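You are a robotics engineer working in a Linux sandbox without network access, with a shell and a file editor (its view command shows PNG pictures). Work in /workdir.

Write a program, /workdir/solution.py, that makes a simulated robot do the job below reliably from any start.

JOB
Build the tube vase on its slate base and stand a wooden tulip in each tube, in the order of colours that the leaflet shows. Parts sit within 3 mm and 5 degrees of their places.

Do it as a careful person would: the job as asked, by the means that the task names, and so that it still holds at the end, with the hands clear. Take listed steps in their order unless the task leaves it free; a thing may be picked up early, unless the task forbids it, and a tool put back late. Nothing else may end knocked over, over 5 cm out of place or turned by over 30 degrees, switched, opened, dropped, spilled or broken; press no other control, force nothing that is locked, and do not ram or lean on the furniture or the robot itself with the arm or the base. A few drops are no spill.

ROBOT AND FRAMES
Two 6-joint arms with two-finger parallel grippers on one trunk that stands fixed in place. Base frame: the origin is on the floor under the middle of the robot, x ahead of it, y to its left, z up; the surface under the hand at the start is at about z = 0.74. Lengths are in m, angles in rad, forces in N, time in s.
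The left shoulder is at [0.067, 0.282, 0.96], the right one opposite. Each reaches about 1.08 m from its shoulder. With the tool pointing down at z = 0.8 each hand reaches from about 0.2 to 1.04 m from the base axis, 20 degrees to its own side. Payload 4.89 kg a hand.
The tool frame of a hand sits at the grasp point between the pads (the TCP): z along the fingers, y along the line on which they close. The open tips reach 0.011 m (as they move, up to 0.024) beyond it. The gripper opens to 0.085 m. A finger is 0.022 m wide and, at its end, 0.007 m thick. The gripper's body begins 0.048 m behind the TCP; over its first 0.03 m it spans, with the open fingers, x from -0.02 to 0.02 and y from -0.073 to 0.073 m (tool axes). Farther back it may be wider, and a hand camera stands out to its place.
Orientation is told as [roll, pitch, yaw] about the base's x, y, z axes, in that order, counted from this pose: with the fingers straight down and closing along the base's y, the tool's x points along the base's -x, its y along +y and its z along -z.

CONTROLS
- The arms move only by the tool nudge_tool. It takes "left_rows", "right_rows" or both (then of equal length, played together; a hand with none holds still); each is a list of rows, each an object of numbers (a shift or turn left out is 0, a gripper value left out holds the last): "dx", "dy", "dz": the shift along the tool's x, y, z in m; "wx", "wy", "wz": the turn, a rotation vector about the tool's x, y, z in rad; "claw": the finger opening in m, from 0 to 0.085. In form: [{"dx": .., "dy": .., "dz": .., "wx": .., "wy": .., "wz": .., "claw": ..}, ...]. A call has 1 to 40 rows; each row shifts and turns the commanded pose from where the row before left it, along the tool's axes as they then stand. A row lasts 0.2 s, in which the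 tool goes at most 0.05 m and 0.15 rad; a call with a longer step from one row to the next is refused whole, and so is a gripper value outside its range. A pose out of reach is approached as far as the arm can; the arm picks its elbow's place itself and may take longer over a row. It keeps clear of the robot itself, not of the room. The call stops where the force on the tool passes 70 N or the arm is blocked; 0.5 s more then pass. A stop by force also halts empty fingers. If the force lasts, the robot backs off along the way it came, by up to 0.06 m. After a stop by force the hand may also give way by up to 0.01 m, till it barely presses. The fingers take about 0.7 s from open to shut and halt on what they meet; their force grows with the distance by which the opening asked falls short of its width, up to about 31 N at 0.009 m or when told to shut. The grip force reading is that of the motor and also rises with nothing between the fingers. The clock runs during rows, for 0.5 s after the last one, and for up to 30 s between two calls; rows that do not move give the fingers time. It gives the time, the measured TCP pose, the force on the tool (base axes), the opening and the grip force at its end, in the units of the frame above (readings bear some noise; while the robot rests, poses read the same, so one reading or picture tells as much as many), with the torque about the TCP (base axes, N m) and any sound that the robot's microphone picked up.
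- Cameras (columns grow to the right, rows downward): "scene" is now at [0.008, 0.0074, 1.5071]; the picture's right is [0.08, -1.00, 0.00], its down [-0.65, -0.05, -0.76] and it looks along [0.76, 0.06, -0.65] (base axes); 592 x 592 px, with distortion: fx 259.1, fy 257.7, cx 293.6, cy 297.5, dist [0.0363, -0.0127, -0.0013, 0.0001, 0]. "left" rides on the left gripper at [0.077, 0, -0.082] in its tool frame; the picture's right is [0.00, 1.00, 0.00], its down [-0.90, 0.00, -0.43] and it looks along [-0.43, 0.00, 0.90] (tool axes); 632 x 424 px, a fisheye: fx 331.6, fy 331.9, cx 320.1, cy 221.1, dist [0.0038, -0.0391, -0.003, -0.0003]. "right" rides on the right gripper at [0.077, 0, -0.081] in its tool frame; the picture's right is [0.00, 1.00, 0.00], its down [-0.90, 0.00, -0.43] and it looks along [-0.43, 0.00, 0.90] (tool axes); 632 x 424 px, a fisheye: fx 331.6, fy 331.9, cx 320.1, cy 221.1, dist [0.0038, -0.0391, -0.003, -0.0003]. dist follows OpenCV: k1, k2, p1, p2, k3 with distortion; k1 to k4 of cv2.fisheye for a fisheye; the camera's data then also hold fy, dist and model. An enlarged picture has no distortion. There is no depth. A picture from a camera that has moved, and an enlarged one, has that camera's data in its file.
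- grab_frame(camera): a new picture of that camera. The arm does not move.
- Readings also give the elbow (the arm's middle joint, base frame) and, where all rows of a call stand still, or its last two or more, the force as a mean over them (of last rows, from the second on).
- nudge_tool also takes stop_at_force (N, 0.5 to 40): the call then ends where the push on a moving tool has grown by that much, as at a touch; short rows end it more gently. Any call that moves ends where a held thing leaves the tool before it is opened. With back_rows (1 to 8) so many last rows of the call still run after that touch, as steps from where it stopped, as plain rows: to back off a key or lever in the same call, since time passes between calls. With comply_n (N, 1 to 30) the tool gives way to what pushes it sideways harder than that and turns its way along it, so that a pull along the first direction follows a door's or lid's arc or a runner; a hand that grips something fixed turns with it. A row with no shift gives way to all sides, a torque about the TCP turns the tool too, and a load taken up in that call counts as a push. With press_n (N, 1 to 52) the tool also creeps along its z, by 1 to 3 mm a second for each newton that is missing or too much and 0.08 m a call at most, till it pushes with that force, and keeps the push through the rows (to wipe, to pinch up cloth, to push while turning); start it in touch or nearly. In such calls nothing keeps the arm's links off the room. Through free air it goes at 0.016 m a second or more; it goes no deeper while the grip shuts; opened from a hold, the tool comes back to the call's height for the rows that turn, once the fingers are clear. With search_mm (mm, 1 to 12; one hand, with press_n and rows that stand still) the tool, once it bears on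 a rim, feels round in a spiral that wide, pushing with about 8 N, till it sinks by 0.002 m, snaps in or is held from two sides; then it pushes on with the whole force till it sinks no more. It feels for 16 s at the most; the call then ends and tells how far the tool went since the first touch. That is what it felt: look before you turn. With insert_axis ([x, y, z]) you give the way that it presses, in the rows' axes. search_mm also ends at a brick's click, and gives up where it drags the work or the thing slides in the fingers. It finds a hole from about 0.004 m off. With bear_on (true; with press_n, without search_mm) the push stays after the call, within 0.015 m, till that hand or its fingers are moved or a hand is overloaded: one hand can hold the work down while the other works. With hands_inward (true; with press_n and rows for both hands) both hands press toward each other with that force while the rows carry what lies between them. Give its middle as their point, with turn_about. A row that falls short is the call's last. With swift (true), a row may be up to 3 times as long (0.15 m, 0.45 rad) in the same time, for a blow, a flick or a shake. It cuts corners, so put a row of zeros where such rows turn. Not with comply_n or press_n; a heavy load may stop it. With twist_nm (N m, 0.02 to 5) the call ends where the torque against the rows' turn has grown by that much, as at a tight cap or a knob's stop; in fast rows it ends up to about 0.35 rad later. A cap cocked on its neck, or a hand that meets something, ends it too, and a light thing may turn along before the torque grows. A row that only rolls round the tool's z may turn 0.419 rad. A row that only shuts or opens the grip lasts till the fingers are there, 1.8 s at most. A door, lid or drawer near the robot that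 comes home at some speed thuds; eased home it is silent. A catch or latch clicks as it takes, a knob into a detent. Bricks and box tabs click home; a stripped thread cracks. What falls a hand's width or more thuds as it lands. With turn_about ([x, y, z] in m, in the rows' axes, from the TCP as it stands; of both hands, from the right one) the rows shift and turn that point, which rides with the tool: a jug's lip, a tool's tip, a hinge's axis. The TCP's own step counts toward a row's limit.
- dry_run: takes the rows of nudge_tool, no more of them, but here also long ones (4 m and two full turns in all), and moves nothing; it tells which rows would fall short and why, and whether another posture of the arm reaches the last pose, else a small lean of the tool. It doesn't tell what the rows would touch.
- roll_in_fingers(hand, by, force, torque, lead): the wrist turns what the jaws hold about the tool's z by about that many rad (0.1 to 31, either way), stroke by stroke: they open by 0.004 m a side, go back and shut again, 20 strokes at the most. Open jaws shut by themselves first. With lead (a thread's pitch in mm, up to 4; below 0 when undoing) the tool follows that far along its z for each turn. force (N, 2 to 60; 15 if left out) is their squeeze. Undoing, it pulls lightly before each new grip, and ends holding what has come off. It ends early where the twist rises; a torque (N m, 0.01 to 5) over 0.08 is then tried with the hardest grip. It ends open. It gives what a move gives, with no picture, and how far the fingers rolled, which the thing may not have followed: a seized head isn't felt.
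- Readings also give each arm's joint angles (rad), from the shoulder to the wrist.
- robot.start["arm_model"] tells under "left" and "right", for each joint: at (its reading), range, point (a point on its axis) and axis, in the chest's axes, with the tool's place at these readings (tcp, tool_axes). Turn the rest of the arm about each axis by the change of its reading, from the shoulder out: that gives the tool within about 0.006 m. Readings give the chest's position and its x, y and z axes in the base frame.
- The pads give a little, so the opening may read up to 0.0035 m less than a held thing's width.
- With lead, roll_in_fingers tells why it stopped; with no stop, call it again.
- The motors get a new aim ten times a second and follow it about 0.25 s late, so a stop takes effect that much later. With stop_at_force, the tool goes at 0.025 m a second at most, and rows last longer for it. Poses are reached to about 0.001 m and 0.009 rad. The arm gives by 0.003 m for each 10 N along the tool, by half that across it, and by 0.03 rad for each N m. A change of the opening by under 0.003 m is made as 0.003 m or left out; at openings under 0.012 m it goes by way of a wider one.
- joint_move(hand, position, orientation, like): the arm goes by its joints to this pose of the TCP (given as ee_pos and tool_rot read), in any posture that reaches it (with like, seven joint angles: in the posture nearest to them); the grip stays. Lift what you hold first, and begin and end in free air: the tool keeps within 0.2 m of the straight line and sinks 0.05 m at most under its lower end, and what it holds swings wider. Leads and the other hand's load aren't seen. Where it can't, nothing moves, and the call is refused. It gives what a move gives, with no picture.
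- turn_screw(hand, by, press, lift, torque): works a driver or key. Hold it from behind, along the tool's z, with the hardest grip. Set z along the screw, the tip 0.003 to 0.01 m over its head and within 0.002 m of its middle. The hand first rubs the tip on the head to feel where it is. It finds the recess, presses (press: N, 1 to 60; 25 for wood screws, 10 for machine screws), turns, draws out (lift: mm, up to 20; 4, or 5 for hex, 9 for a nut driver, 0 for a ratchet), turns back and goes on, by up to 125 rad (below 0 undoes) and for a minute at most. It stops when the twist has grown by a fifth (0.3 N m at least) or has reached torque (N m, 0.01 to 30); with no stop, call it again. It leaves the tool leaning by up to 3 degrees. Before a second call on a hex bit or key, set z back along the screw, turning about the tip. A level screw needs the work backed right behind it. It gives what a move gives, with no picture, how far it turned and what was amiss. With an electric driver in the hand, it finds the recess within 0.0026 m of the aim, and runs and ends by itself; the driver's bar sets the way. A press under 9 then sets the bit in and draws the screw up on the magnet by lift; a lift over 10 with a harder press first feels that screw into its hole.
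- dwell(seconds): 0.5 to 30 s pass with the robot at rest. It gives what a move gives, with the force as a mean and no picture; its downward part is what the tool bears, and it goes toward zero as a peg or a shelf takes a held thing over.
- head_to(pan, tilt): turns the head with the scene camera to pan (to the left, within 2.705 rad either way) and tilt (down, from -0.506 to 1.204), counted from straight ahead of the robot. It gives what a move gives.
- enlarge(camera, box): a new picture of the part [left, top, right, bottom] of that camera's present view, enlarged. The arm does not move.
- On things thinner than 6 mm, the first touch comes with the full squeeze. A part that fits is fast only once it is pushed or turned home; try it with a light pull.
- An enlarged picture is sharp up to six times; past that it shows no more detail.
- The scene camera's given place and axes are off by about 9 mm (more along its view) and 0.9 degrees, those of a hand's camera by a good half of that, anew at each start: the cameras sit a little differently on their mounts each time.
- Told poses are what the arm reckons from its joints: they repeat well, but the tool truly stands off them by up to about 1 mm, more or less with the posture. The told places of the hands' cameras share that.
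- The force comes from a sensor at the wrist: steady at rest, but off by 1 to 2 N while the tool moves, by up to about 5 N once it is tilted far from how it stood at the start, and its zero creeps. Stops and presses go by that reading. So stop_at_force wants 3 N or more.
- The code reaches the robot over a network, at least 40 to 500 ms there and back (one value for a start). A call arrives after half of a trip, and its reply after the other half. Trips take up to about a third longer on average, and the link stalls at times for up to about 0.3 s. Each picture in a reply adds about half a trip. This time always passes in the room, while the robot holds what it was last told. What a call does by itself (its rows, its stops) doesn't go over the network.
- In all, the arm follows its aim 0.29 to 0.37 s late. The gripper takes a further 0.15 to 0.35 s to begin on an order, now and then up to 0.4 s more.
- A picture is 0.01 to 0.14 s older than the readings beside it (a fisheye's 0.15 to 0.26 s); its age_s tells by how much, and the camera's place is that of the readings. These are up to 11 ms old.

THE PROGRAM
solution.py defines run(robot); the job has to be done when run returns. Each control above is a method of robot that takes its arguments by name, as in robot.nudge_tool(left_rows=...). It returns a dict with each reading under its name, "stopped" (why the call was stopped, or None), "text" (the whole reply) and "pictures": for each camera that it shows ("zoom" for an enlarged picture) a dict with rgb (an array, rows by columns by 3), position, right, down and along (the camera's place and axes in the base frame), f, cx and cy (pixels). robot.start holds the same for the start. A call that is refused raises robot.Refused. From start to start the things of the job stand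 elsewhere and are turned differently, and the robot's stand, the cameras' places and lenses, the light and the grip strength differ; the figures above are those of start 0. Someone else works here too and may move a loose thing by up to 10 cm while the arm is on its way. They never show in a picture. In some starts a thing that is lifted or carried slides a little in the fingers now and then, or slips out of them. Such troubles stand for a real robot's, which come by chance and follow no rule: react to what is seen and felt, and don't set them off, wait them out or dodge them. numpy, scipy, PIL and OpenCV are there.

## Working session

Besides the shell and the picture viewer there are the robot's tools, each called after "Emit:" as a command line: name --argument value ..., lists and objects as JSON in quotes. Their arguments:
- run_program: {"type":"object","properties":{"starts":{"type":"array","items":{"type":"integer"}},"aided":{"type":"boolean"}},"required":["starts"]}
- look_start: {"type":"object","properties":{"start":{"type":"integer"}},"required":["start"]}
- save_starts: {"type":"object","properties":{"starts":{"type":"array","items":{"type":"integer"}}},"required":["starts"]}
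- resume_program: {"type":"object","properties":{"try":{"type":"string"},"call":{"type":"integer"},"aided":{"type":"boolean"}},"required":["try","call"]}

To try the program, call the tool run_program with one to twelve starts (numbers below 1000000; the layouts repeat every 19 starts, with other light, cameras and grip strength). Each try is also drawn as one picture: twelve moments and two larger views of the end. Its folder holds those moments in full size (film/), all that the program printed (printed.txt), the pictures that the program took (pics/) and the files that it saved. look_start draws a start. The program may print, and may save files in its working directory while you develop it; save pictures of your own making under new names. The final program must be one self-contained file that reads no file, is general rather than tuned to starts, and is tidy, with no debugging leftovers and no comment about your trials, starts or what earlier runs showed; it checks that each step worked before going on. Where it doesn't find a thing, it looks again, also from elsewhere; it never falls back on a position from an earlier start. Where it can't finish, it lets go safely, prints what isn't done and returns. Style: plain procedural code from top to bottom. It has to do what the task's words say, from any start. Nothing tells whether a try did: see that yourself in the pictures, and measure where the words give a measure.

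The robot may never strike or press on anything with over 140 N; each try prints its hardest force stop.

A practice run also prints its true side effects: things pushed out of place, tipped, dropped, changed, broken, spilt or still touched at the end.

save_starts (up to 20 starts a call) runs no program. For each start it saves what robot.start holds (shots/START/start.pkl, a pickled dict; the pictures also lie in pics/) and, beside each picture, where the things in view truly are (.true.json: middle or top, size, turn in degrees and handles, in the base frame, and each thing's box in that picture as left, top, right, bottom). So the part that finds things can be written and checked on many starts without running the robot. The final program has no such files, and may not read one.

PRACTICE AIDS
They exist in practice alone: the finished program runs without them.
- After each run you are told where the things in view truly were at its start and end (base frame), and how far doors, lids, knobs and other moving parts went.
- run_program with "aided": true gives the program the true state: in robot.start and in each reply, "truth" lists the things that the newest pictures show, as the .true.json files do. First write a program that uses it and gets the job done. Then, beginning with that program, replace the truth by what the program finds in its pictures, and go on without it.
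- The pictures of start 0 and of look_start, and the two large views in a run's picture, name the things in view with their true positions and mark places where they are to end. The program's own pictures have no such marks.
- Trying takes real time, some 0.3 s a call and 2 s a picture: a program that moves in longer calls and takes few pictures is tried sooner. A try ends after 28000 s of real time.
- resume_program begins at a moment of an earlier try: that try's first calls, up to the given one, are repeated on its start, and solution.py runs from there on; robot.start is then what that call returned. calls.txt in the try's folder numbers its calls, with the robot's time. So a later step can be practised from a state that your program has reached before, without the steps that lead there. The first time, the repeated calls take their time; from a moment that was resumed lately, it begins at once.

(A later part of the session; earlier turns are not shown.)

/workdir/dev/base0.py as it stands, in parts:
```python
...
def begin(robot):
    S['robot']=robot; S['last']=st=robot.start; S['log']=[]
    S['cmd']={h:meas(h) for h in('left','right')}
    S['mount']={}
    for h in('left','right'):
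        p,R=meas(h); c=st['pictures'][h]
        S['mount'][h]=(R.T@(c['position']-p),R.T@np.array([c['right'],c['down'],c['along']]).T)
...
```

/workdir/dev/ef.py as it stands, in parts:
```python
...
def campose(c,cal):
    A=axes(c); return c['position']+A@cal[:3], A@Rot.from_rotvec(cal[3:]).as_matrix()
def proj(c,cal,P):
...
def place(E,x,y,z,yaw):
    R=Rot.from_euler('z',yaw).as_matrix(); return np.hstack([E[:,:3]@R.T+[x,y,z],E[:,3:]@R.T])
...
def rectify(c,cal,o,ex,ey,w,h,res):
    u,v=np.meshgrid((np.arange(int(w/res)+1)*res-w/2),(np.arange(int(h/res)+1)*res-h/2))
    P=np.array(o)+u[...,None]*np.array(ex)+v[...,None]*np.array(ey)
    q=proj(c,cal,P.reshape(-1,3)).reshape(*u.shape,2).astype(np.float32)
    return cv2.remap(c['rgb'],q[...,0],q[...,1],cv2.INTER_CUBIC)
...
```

View /workdir/v/a.png

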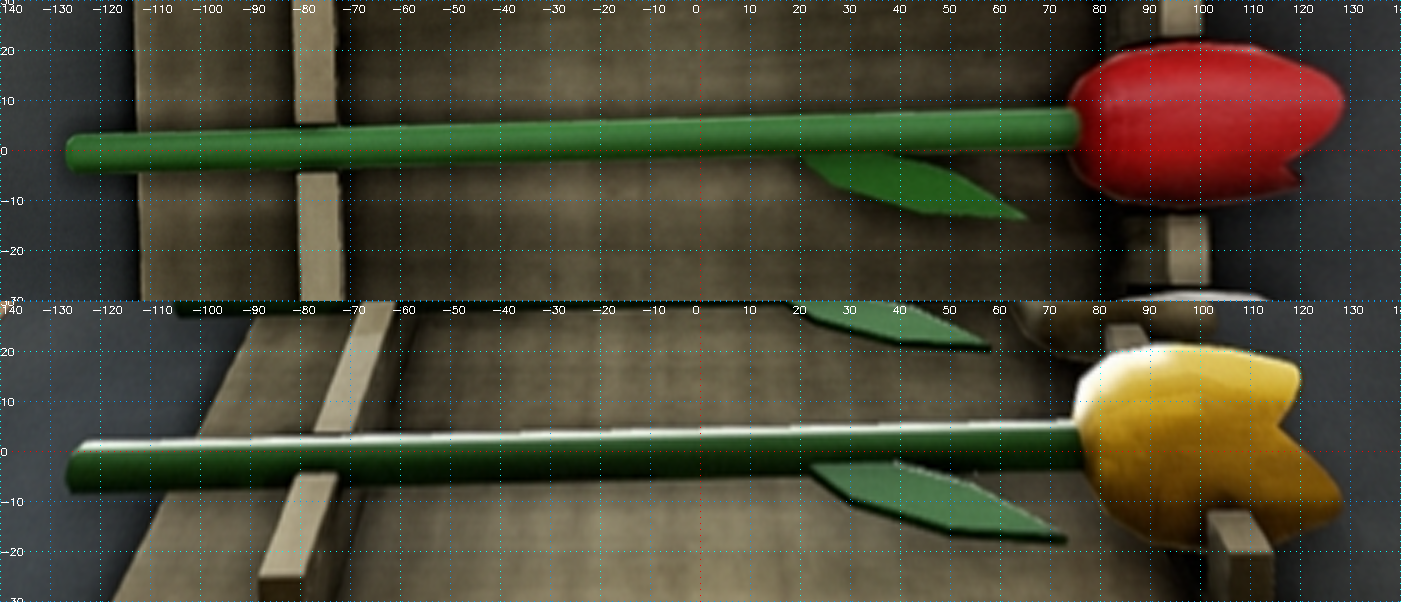

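```bash
mkdir -p /workdir/src; cd /workdir/src; df -h /workdir | tail -1; cat > 10_head.py <<'E'
"""Builds the tube vase on its slate base and stands a tulip in each tube.

Poses are 4 x 4 matrices in the robot's base frame, lengths are in metres. Every part is
found by matching the edges of its shape to enlarged pictures; every move is checked against
the arm's reach and against the parts found so far.
"""
import itertools

import cv2
import numpy as np
from scipy.optimize import least_squares, linear_sum_assignment
from scipy.spatial.transform import Rotation

HANDS = ("left", "right")
OTHER = {"left": "right", "right": "left"}
SIDE = {"left": 1.0, "right": -1.0}
DOWN = np.diag([-1.0, 1.0, -1.0, 1.0])      # the tool's axes with the fingers straight down

state = {}      # the robot, its last readings, and all that is known of cameras and things


class Trouble(Exception):
    """A step did not work; the text says what was seen or felt."""


# ---------------------------------------------------------------------------------------------
# Frames
# ---------------------------------------------------------------------------------------------

def shift(x=0.0, y=0.0, z=0.0):
    pose = np.eye(4)
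    pose[:3, 3] = x, y, z
    return pose


def turn(x=0.0, y=0.0, z=0.0):
    """The turn by the rotation vector (x, y, z)."""
    pose = np.eye(4)
    pose[:3, :3] = cv2.Rodrigues(np.array([x, y, z], float))[0]
    return pose


def step_of(twist):
    return shift(*twist[:3]) @ turn(*twist[3:])


def twist_of(pose):
    return np.r_[pose[:3, 3], Rotation.from_matrix(pose[:3, :3]).as_rotvec()]


def inverse(pose):
    return np.linalg.inv(pose)


def apply(pose, points):
    return np.asarray(points) @ pose[:3, :3].T + pose[:3, 3]


def unit(vectors):
    return vectors / (np.linalg.norm(vectors, axis=-1, keepdims=True) + 1e-12)


def yaw_of(pose):
    return np.arctan2(pose[1, 0], pose[0, 0])


def apart(first, second):
    return np.linalg.norm(first[:3, 3] - second[:3, 3])


def leaning(heading, lean, spin=0.0):
    """Tool axes that point `lean` off straight down toward `heading`, spun about the fingers."""
    return turn(z=heading) @ turn(y=-lean) @ turn(z=spin - heading) @ DOWN


E
cat > 20_shapes.py <<'E'
# ---------------------------------------------------------------------------------------------
# The parts of the kit
#
# "edges" holds points on a part's edges with their directions. "boxes" holds its bulk, each as
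# middle, half sizes and the radius by which it is rounded in plan. A "rod" (radius, length)
# is a cylinder along z, whose outline depends on where it is seen from.
# ---------------------------------------------------------------------------------------------

HOLES = 0.048 * np.arange(2, -3, -1)        # along slate and rails, from left to right
SLOT = 0.134                                # from the middle to each slot
SLATE_HEIGHT, RAIL_HEIGHT, BLOCK_HEIGHT = 0.024, 0.012, 0.032
TENON, LOWER_STEP, UPPER_STEP, UPRIGHT_TOP = 0.013, 0.036, 0.096, 0.114
TUBE_RADIUS, TUBE_LENGTH, SOCKET_DEPTH = 0.012, 0.138, 0.005
STEM_RADIUS, STEM_LENGTH = 0.004, 0.2


def line(start, end, spacing=0.003, trim=0.002):
    start, end = np.array(start, float), np.array(end, float)
    length = np.linalg.norm(end - start)
    along = np.linspace(trim, length - trim, max(2, int(length / spacing)))
    direction = np.tile((end - start) / length, (len(along), 1))
    return np.hstack([start + along[:, None] * direction, direction])


def ring(x, y, z, radius, count=24):
    cos, sin = np.cos(np.arange(count) * 2 * np.pi / count), np.sin(np.arange(count) * 2 * np.pi / count)
    return np.c_[x + radius * cos, y + radius * sin, np.full(count, z), -sin, cos, np.zeros(count)]


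def oblong(x, y, z, width, length, spacing=0.003, trim=0.002):
    corners = [(x + a * width / 2, y + b * length / 2, z) for a, b in ((-1, -1), (1, -1), (1, 1), (-1, 1))]
    return np.vstack([line(corners[i - 1], corners[i], spacing, trim) for i in range(4)])


def plate_shape(width, length, height, marks):
    """A flat part, long along y, with its origin in the middle of its underside."""
    rims = [oblong(0, 0, z, width, length, 0.004, 0.004) for z in (0.0, height)]
    return {"edges": np.vstack(rims + marks), "height": height,
            "boxes": np.array([[0, 0, height / 2, width / 2, length / 2, height / 2, 0]])}


def pierced_shape(width, length, height, slot_width):
    holes = [ring(0, y, height, 0.013) for y in HOLES]
    slots = [oblong(0, y, height, slot_width + 0.0015, 0.0135) for y in (-SLOT, SLOT)]
    return plate_shape(width, length, height, holes + slots)


def upright_shape():
    """The stepped board, wide along x, with its origin in the middle of its lowest shoulder."""
    edges, boxes = [], []
    for half, low, high, cut in ((0.019, -TENON, 0.0, 0.003), (0.029, 0.0, LOWER_STEP, 0.0),
                                 (0.019, LOWER_STEP, UPPER_STEP, 0.002), (0.010, UPPER_STEP, UPRIGHT_TOP, 0.003)):
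        boxes.append([0, 0, (low + high) / 2, half, 0.006, (high - low) / 2, 0])
        bottom, top = (low + cut, high) if low < 0 else (low, high - cut)
        for x, y in itertools.product((-half, half), (-0.006, 0.006)):
            edges.append(line((x, y, bottom), (x, y, top), 0.002, 0.001))
    for inner, outer, z in ((0.0, 0.017, -TENON), (0.02, 0.029, 0.0), (0.02, 0.029, LOWER_STEP),
                            (0.011, 0.018, UPPER_STEP), (0.0, 0.0085, UPRIGHT_TOP)):
        half = 0.006 if 0 <= z <= LOWER_STEP else 0.005
        for side in (-1, 1):
            edges.append(line((side * outer, -half, z), (side * outer, half, z), 0.0015, 0.001))
            edges += [line((side * inner, y, z), (side * outer, y, z), 0.0015, 0.001) for y in (-half, half)]
    return {"edges": np.vstack(edges), "boxes": np.array(boxes)}


BLOCK_HOLES = [(0.036, y) for y in HOLES]
BLOCK_SLOTS = [(-0.032, 0.06), (-0.032, -0.02)]

SHAPES = {
    "slate": pierced_shape(0.09, 0.312, SLATE_HEIGHT, 0.04),
    "wide rail": pierced_shape(0.056, 0.308, RAIL_HEIGHT, 0.038),
    "narrow rail": pierced_shape(0.042, 0.308, RAIL_HEIGHT, 0.02),
    "block": plate_shape(0.136, 0.24, BLOCK_HEIGHT, [ring(x, y, BLOCK_HEIGHT, 0.013) for x, y in BLOCK_HOLES]),
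    "upright": upright_shape(),
    "tube": {"edges": np.vstack([ring(0, 0, 0.001, TUBE_RADIUS, 40), ring(0, 0, TUBE_LENGTH, TUBE_RADIUS, 40)]),
             "rod": (TUBE_RADIUS, TUBE_LENGTH), "clear": True,
             "boxes": np.array([[0, 0, TUBE_LENGTH / 2, 0, 0, TUBE_LENGTH / 2, TUBE_RADIUS]])},
    "tulip": {"edges": ring(0, 0, 0.0005, STEM_RADIUS - 0.0005, 16), "rod": (STEM_RADIUS, STEM_LENGTH),
              "boxes": np.array([[0, 0, 0.1, 0, 0, 0.1, STEM_RADIUS], [0, 0, 0.225, 0, 0, 0.025, 0.016]])},
}


E
cat > 30_vision.py <<'E'
# ---------------------------------------------------------------------------------------------
# Pictures
# ---------------------------------------------------------------------------------------------

def told_pose(picture):
    pose = shift(*picture["position"])
    u, _, v = np.linalg.svd(np.array([picture["right"], picture["down"], picture["along"]]).T)
    pose[:3, :3] = u @ v
    return pose


def camera_pose(picture):
    """Where the camera truly was: its told pose, corrected for how it sits on its mount."""
    return picture["told"] @ state["correction"][picture["camera"]]


def to_pixels(picture, points):
    local = apply(inverse(camera_pose(picture)), points)
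    return local[..., :2] / np.maximum(local[..., 2:], 1e-3) * picture["f"] + (picture["cx"], picture["cy"])


def in_view(picture, pixels, border=3):
    return ((pixels > border) & (pixels < np.array(picture["rgb"].shape[1::-1]) - 1 - border)).all(axis=-1)


def sample(image, pixels):
    """The image's values at any array of pixel places; zero outside it."""
    flat = pixels.reshape(-1, 2).astype(np.float32)
    grid = np.pad(flat, ((0, -len(flat) % 1024), (0, 0))).reshape(-1, 1024, 2)
    values = cv2.remap(image, grid, None, cv2.INTER_LINEAR).reshape(-1, *image.shape[2:])
    return values[:len(flat)].reshape(pixels.shape[:-1] + image.shape[2:])


def photograph(camera, points):
    """An enlarged picture that takes in these points."""
    if camera == "scene":
        lens, pose = state["scene view"], told_pose(state["scene view"])
    else:
        lens, pose = state["robot"].start["pictures"][camera], tool_pose(camera) @ state["mount"][camera]
    local = apply(inverse(pose @ state["correction"][camera]), points)
    radius = np.hypot(local[:, 0], local[:, 1]) + 1e-9
    off_axis = np.arctan2(radius, local[:, 2])
    spread = np.tan(np.minimum(off_axis, 1.2)) if camera == "scene" else off_axis
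    pixels = local[:, :2] * (spread / radius)[:, None] * lens["f"] + (lens["cx"], lens["cy"])
    size = np.array(lens["rgb"].shape[1::-1])
    low = np.clip(pixels.min(axis=0), 0, size - 40)
    high = np.clip(pixels.max(axis=0), low + 40, size)
    picture = state["robot"].enlarge(camera=camera, box=[int(v) for v in (*low, *high)])["pictures"]["zoom"]
    picture.update(camera=camera, told=told_pose(picture), cover=covering_boxes())
    if camera != "scene":
        picture["tool"] = picture["told"] @ inverse(state["mount"][camera])
    picture["image"] = cv2.GaussianBlur(picture["rgb"].astype(np.float32), (0, 0), 0.7)
    return picture


def around(middle, radius):
    """Six points at this distance round a place."""
    return np.asarray(middle) + radius * np.vstack([np.eye(3), -np.eye(3)])


def corners_of(kind, pose, margin=0.0):
    boxes = SHAPES[kind]["boxes"]
    halves = boxes[:, 3:6] + boxes[:, 6:] * (1, 1, 0) + margin
    signs = np.array(list(itertools.product((-1, 1), repeat=3)))
    return apply(pose, (boxes[:, None, :3] + halves[:, None] * signs).reshape(-1, 3))


def placed_boxes(kind, pose):
    """A thing's bulk as a list of (pose, half sizes, rounding)."""
    return [(pose @ shift(*box[:3]), box[3:6], box[6]) for box in SHAPES[kind]["boxes"]]


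def covering_boxes():
    """The fingers and bodies of both grippers as they now stand, for what they hide."""
    boxes = []
    for hand in HANDS:
        tool, gap = tool_pose(hand), finger_gap(hand)
        tips = finger_reach(gap)
        for side in (-1, 1):
            boxes.append((tool @ shift(0, side * (gap / 2 + 0.004), tips - 0.019), np.array([0.012, 0.0055, 0.021]), 0))
            boxes.append((tool @ shift(0, side * (gap / 2 + 0.016), tips - 0.05), np.array([0.015, 0.018, 0.016]), 0))
        boxes.append((tool @ shift(z=-0.13), np.array([0.022, 0.07, 0.08]), 0))
    return boxes


def hidden(eye, points, boxes):
    """Which of the points lie behind one of the boxes, seen from the eye."""
    result = np.zeros(len(points), bool)
    for pose, half, rounding in boxes:
        back = inverse(pose)
        half = half + np.array([0.7, 0.7, 0.0]) * rounding - 0.0004
        start = apply(back, eye)
        rays = apply(back, points) - start + 1e-9
        first, second = (-half - start) / rays, (half - start) / rays
        enter, leave = np.minimum(first, second).max(axis=1), np.maximum(first, second).min(axis=1)
        result |= (enter < leave) & (enter < 1) & (leave > 0)
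    return result


def edges_facing(kind, eye):
    """The edge points of a shape that can be seen from an eye in its own frame."""
    shape = SHAPES[kind]
    edges = shape["edges"]
    if "rod" in shape:
        radius, length = shape["rod"]
        bearing = np.arctan2(eye[1], eye[0])
        aside = np.arccos(min(1.0, radius / np.hypot(eye[0], eye[1])))
        flanks = [radius * np.array([np.cos(bearing + a), np.sin(bearing + a)]) for a in (-aside, aside)]
        edges = np.vstack([edges] + [line((*at, 0), (*at, length), 0.002, 0.003) for at in flanks])
    if shape.get("clear"):
        return edges
    return edges[~hidden(eye, edges[:, :3], placed_boxes(kind, np.eye(4)))]


def visible_edges(picture, kind, pose, cover=()):
    """Points and directions, in the base frame, of a thing's edges that this picture should show."""
    eye = camera_pose(picture)[:3, 3]
    edges = edges_facing(kind, apply(inverse(pose), eye))
    points, directions = apply(pose, edges[:, :3]), edges[:, 3:] @ pose[:3, :3].T
    keep = in_view(picture, to_pixels(picture, points)) & ~hidden(eye, points, picture["cover"] + list(cover))
    return points[keep], directions[keep]


# ---------------------------------------------------------------------------------------------
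# Matching a shape to pictures
# ---------------------------------------------------------------------------------------------

def edge_field(image, blur):
    """The direction of the edges as (cos, sin) of twice their angle; faint edges count almost as strong ones."""
    lifted = np.sqrt(image + 6.0)
    dx = cv2.Sobel(lifted, cv2.CV_32F, 1, 0) / 8
    dy = cv2.Sobel(lifted, cv2.CV_32F, 0, 1) / 8
    xx, yy, xy = (dx * dx).sum(axis=2), (dy * dy).sum(axis=2), (dx * dy).sum(axis=2)
    strength = xx + yy
    field = np.dstack([yy - xx, -2 * xy]) / (strength + max(0.004, 6 * np.median(strength)))[..., None]
    return cv2.GaussianBlur(field, (0, 0), blur) - cv2.GaussianBlur(field, (0, 0), 2.5 * blur + 2)


def likeness(picture, kind, poses, tolerance, cover=()):
    """For each of several like poses, how well the shape's edges lie on the picture's."""
    middle = poses[len(poses) // 2]
    points, directions = visible_edges(picture, kind, middle, cover)
    if len(points) < 20:
        return np.zeros(len(poses))
    pick = slice(None, None, 1 + len(points) // 220)
    to_camera = inverse(camera_pose(picture)) @ poses @ inverse(middle)
    axes = to_camera[:, :3, :3].transpose(0, 2, 1).astype(np.float32)
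    local = points[pick].astype(np.float32) @ axes + to_camera[:, None, :3, 3].astype(np.float32)
    along = directions[pick].astype(np.float32) @ axes
    flat = local[..., :2] / np.maximum(local[..., 2:], 1e-3)
    tangent = unit(along[..., :2] - flat * along[..., 2:])
    blur = round(max(0.8, tolerance * picture["f"] / np.median(local[..., 2])) * 2) / 2
    if ("field", blur) not in picture:
        picture["field", blur] = edge_field(picture["image"], blur)
    field = sample(picture["field", blur], flat * picture["f"] + (picture["cx"], picture["cy"]))
    match = field[..., 0] * (tangent[..., 0] ** 2 - tangent[..., 1] ** 2) + field[..., 1] * 2 * tangent[..., 0] * tangent[..., 1]
    return match.mean(axis=1)


def search(pictures, kind, pose, pivot, ranges, tolerance, cover=()):
    """The best of a grid of poses round `pose`; `ranges` gives the reach along and about the pivot's axes."""
    lever = np.linalg.norm(corners_of(kind, inverse(pivot) @ pose), axis=1).max()
    steps = 1.6 * tolerance * np.array([1, 1, 1, 1 / lever, 1 / lever, 1 / lever])
    axes = [np.arange(-int(r / s), int(r / s) + 1) * s for r, s in zip(ranges, steps)]
    twists = np.stack(np.meshgrid(*axes, indexing="ij"), axis=-1).reshape(-1, 6)
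    moves = np.tile(np.eye(4), (len(twists), 1, 1))
    moves[:, :3, 3], moves[:, :3, :3] = twists[:, :3], Rotation.from_rotvec(twists[:, 3:]).as_matrix()
    poses = pivot @ moves @ inverse(pivot) @ pose
    scores = sum(likeness(picture, kind, poses, tolerance, cover) for picture in pictures)
    return poses[np.argmax(scores)]


def edge_offsets(picture, kind, pose, reach, cover):
    """For each visible edge point: the point, the way across the edge, and how far the pictured edge lies that way."""
    points, directions = visible_edges(picture, kind, pose, cover)
    if len(points) < 10:
        return np.zeros((0, 3)), np.zeros((0, 3)), np.zeros(0), np.zeros(0)
    camera = camera_pose(picture)
    local, along = apply(inverse(camera), points), directions @ camera[:3, :3]
    flat = local[:, :2] / local[:, 2:]
    tangent = unit(along[:, :2] - flat * along[:, 2:])
    normal = tangent[:, ::-1] * (-1, 1)
    pixel_size = local[:, 2] / picture["f"]
    span = max(1.5, reach / np.median(pixel_size))
    across = np.arange(-np.ceil(span) - 1.5, np.ceil(span) + 1.6, 0.5)
    places = (flat * picture["f"] + (picture["cx"], picture["cy"]))[:, None] + across[:, None] * normal[:, None]
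    profile = np.sqrt(sum(sample(picture["image"], places + o * tangent[:, None]) for o in (-2, -1, 0, 1, 2)) / 5 + 6)
    slope = np.linalg.norm(profile[:, 2:] - profile[:, :-2], axis=2)
    before, here, after, across = slope[:, :-2], slope[:, 1:-1], slope[:, 2:], across[2:-2]
    merit = here * (here >= before) * (here > after) * np.exp(-0.5 * (across / span) ** 2)
    best = np.arange(len(points)), merit.argmax(axis=1)
    found = across[best[1]] + 0.25 * (before - after)[best] / np.minimum((before - 2 * here + after)[best], -1e-6)
    trust = (merit[best] > 0) * here[best] ** 2 / (here[best] ** 2 + 0.1 ** 2)
    ways = unit(np.c_[normal, -(normal * flat).sum(axis=1)])
    offsets = np.where(trust > 0, found, 0) * pixel_size * np.hypot(ways[:, 0], ways[:, 1])
    return points, ways @ camera[:3, :3].T, offsets, trust


def refine(pictures, kind, pose, pivot, slack, cover=(), reaches=(0.003, 0.002, 0.0013, 0.001, 0.001)):
    """Fits the pose to the edges; `slack` is how far it may stray along and about the pivot's axes.

    Gives the pose, the share of the edges that it explains, and the fit's information matrix.
    """
    back, total = inverse(pivot), np.zeros(6)
    stiffness = np.diag(1 / np.maximum(slack, 1e-6) ** 2)
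    share, information = 0.0, np.zeros((6, 6))
    for reach in reaches:
        parts = [edge_offsets(picture, kind, pose, reach, cover) for picture in pictures]
        points, ways, offsets, trust = (np.concatenate(part) for part in zip(*parts))
        if len(points) < 20:
            return pose, 0.0, information
        ways = ways @ pivot[:3, :3]
        jacobian = np.hstack([ways, np.cross(apply(back, points), ways)])
        change = np.zeros(6)
        for scale in (reach / 2, reach / 3, reach / 3):
            weights = trust / (1 + ((offsets - jacobian @ change) / scale) ** 2) / 0.001 ** 2
            information = jacobian.T @ (jacobian * weights[:, None])
            change = np.linalg.solve(information + stiffness, jacobian.T @ (weights * offsets) - stiffness @ total)
        total += change
        pose = pivot @ step_of(change) @ back @ pose
        share = np.mean(trust * (np.abs(offsets - jacobian @ change) < 0.0006))
    return pose, share, information


def top_view(picture, middle, height, radius, cell):
    """The level plane at this height, as seen from above, with x along the rows and y along the columns."""
    offsets = np.arange(-int(radius / cell), int(radius / cell) + 1) * cell
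    x, y = np.meshgrid(middle[0] + offsets, middle[1] + offsets, indexing="ij")
    points = np.dstack([x, y, np.full_like(x, height)])
    pixels = to_pixels(picture, points)
    fineness = cell * picture["f"] / np.linalg.norm(camera_pose(picture)[:3, 3] - (*middle[:2], height))
    image = cv2.GaussianBlur(picture["image"], (0, 0), max(0.3, 0.35 * fineness))
    return sample(image, pixels), in_view(picture, pixels), points


def scan(picture, kind, middle, radius):
    """The likeliest pose of a flat part that lies anywhere within `radius` of a place, turned any way."""
    shape, cell = SHAPES[kind], 0.002
    edges = shape["edges"][np.abs(shape["edges"][:, 2] - shape["height"]) < 1e-6]
    image, inside, points = top_view(picture, middle, state["table"] + shape["height"], radius + 0.17, cell)
    field = edge_field(np.where(inside[..., None], image, np.median(image[inside], axis=0)), 0.9)
    field *= cv2.erode(inside.astype(np.float32), np.ones((5, 5)))[..., None]
    size = (cv2.getOptimalDFTSize(len(field)),) * 2
    spectra = [np.fft.rfft2(field[..., k], size) for k in range(2)]
    near = np.linalg.norm(points[..., :2] - middle[:2], axis=2) < radius
    best = (-1.0, None)
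    for yaw in np.radians(np.arange(-90, 270 if kind == "block" else 90, 2)):
        spin = turn(z=yaw)
        cells = tuple(np.round(apply(spin, edges[:, :3])[:, :2] / cell).astype(int).T)
        along = edges[:, 3:] @ spin[:3, :3].T
        total = 0
        for spectrum, values in zip(spectra, (along[:, 1] ** 2 - along[:, 0] ** 2, 2 * along[:, 0] * along[:, 1])):
            pattern = np.zeros(size, np.float32)
            np.add.at(pattern, cells, values / len(edges))
            total = total + spectrum * np.conj(np.fft.rfft2(pattern))
        scores = np.fft.irfft2(total, size)[:len(field), :len(field)] * near
        at = np.unravel_index(scores.argmax(), scores.shape)
        if scores[at] > best[0]:
            best = (scores[at], shift(*points[at][:2], state["table"]) @ spin)
    return best[1], best[0]


E
cd ../dev; cat > load.py <<'E'
import glob,os,sys,pickle,json,cv2,numpy as np
def source(): return ''.join(open(f).read() for f in sorted(glob.glob('/workdir/src/*.py')))
def module():
    import types
    open('/tmp/sol_src.py','w').write(source())
    m=types.ModuleType('sol'); exec(compile(source(),'/tmp/sol_src.py','exec'),m.__dict__); return m
def prep(m,pic,cam,cover=None):
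    pic.update(camera=cam,told=m.told_pose(pic),cover=cover or [])
    pic['image']=cv2.GaussianBlur(pic['rgb'].astype(np.float32),(0,0),0.7); return pic
def draw(m,pic,items,scale=1,cover=()):
    im=cv2.resize(pic['rgb'][:,:,::-1].copy(),None,fx=scale,fy=scale,interpolation=cv2.INTER_CUBIC)
    for kind,pose in items:
        P,_=m.visible_edges(pic,kind,pose,cover)
        for u,v in (m.to_pixels(pic,P)+0.5)*scale-0.5: cv2.circle(im,(int(u*16),int(v*16)),10,(255,0,255),-1,cv2.LINE_AA,4)
    return im
E
cat > t4.py <<'E'
from load import *
import time
m=module(); m.state.update(table=0.74,correction={c:np.eye(4) for c in('left','right','scene')})
for run in ('004_start0','004_start7'):
  L=pickle.load(open(f'../runs/{run}/log.pkl','rb'))['log']
  for i in (1,2,5,11):
    pic=prep(m,L[i]['pic'],L[i]['cam'])
    for kind in ('wide rail','narrow rail','slate','block'):
        t=time.time(); pose,s=m.scan(pic,kind,np.array([0.75,0.0]),0.4)
        p2,share,_=m.refine([pic],kind,pose,pose,[0.01,0.01,0.005,0.005,0.005,0.1])
        print(run,i,kind,pose[:2,3].round(3),np.degrees(m.yaw_of(pose)).round(),round(s,3),p2[:3,3].round(4),np.degrees(m.yaw_of(p2)).round(2),round(share,2),round(time.time()-t,2))
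E
python3 t4.py
```

```text
/dev/vda        252G  1.5G   80G   2% /
004_start0 1 wide rail [ 0.582 -0.028] 12.0 0.457 [ 0.575  -0.0282  0.7486] 11.59 0.68 0.83
004_start0 1 narrow rail [ 0.69  -0.028] 0.0 0.462 [ 0.6865 -0.0275  0.7446] -0.59 0.68 0.72
004_start0 1 slate [ 0.812 -0.018] 6.0 0.504 [ 0.8069 -0.019   0.7455] 6.24 0.62 0.75
004_start0 1 block [ 0.53  -0.034] 12.0 0.303 [ 0.5289 -0.0338  0.7399] 11.89 0.22 1.49
004_start0 2 wide rail [ 0.582 -0.028] 12.0 0.445 [ 0.5752 -0.0282  0.7484] 11.57 0.68 0.78
004_start0 2 narrow rail [ 0.69  -0.028] 0.0 0.462 [ 0.6862 -0.0275  0.745 ] -0.59 0.73 0.77
004_start0 2 slate [ 0.812 -0.018] 6.0 0.497 [ 0.8066 -0.0187  0.7458] 6.24 0.59 0.71
004_start0 2 block [ 0.53  -0.034] 12.0 0.311 [ 0.5306 -0.0348  0.7381] 12.06 0.2 1.22
004_start0 5 wide rail [ 0.58  -0.006] 12.0 0.451 [ 0.5789 -0.0063  0.7413] 11.17 0.64 0.67
004_start0 5 narrow rail [ 0.686 -0.004] -2.0 0.47 [ 0.687  -0.0054  0.7405] -1.18 0.75 0.67
004_start0 5 slate [0.808 0.004] 6.0 0.475 [0.8085 0.0037 0.7399] 5.7 0.62 0.68
004_start0 5 block [ 0.54  -0.012] 12.0 0.26 [ 0.5387 -0.0116  0.7345] 12.56 0.26 1.17
004_start0 11 wide rail [0.816 0.   ] 6.0 0.198 [8.113e-01 7.000e-04 7.483e-01] 5.58 0.48 0.64
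004_start0 11 narrow rail [ 0.816 -0.002] 6.0 0.197 [8.114e-01 6.000e-04 7.482e-01] 5.65 0.45 0.64
004_start0 11 slate [0.81  0.002] 6.0 0.315 [8.114e-01 3.000e-04 7.362e-01] 5.47 0.81 0.66
004_start0 11 block [1.012 0.194] -94.0 0.196 [1.0092 0.1942 0.7406] -93.69 0.53 1.21
004_start7 1 wide rail [0.684 0.028] -2.0 0.401 [0.6983 0.0284 0.7245] -2.98 0.71 0.72
004_start7 1 narrow rail [0.77 0.01] -2.0 0.445 [0.7852 0.0092 0.7252] -1.53 0.66 0.69
004_start7 1 slate [0.876 0.02 ] 2.0 0.422 [0.8961 0.0193 0.7229] 1.74 0.63 0.62
004_start7 1 block [0.704 0.026] 178.0 0.331 [0.7087 0.0256 0.7347] 178.81 0.37 1.21
004_start7 2 wide rail [0.684 0.028] -2.0 0.364 [0.6978 0.0283 0.7248] -3.01 0.71 0.6
004_start7 2 narrow rail [0.77 0.01] -2.0 0.439 [0.7855 0.0092 0.7246] -1.49 0.69 0.66
004_start7 2 slate [0.876 0.02 ] 2.0 0.411 [0.8955 0.0191 0.7232] 1.79 0.62 0.64
004_start7 2 block [0.704 0.026] 178.0 0.324 [0.7067 0.025  0.7365] 178.63 0.35 1.16
004_start7 5 wide rail [0.706 0.046] -2.0 0.443 [0.7043 0.0458 0.7444] -1.44 0.71 0.68
004_start7 5 narrow rail [0.796 0.028] 0.0 0.49 [0.793  0.0282 0.7444] 0.31 0.67 0.64
004_start7 5 slate [0.906 0.04 ] 4.0 0.49 [0.9013 0.0399 0.7449] 3.41 0.62 0.61
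004_start7 5 block [0.732 0.046] 180.0 0.332 [0.7346 0.0459 0.7383] -179.79 0.29 1.08
004_start7 11 wide rail [0.784 0.028] 2.0 0.294 [0.784  0.0278 0.7402] 1.78 0.51 0.6
004_start7 11 narrow rail [0.784 0.028] 0.0 0.363 [0.7847 0.0278 0.7401] 0.27 0.9 0.62
004_start7 11 slate [0.894 0.04 ] 4.0 0.463 [0.8935 0.0403 0.7402] 3.41 0.81 0.61
004_start7 11 block [0.924 0.046] -176.0 0.181 [0.9257 0.0449 0.7369] -176.03 0.38 1.13
```

```bash
cd /workdir/dev; cat > t5.py <<'E'
from ef import *
L=pickle.load(open('../runs/004_start7/log.pkl','rb'))['log']
cal=np.array([-4,-5.6,1.2,1.2,8.2,-2.6])*1e-3
a=grid(rectify(L[7]['pic'],cal,[0.865,-0.265,0.772],[0,-1,0],[-1,0,0],0.28,0.18,0.0004),0.0004,0.01)
cs=np.array([-12.3,-15.4,-9.8,-0.7,-9.8,-27.])*1e-3
A=np.array([1.024,0.462,0.742]);B=np.array([1.049,0.046,0.742]); ex=(B-A)/np.linalg.norm(B-A); n=np.array([-ex[1],ex[0],0])
lean=np.radians(25); up=n*np.sin(lean)+np.array([0,0,np.cos(lean)])
b=grid(rectify(L[3]['pic'],cs,(A+B)/2+0.15*up,ex,-up,0.46,0.34,0.0005),0.0005,0.01)
H=max(a.shape[0],b.shape[0])
cv2.imwrite('../v/a.png',np.hstack([np.pad(x,((0,H-len(x)),(0,0),(0,0))) for x in(a,b)])[:,:,::-1])
E
python3 t5.py
```

```text
(no output)
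```

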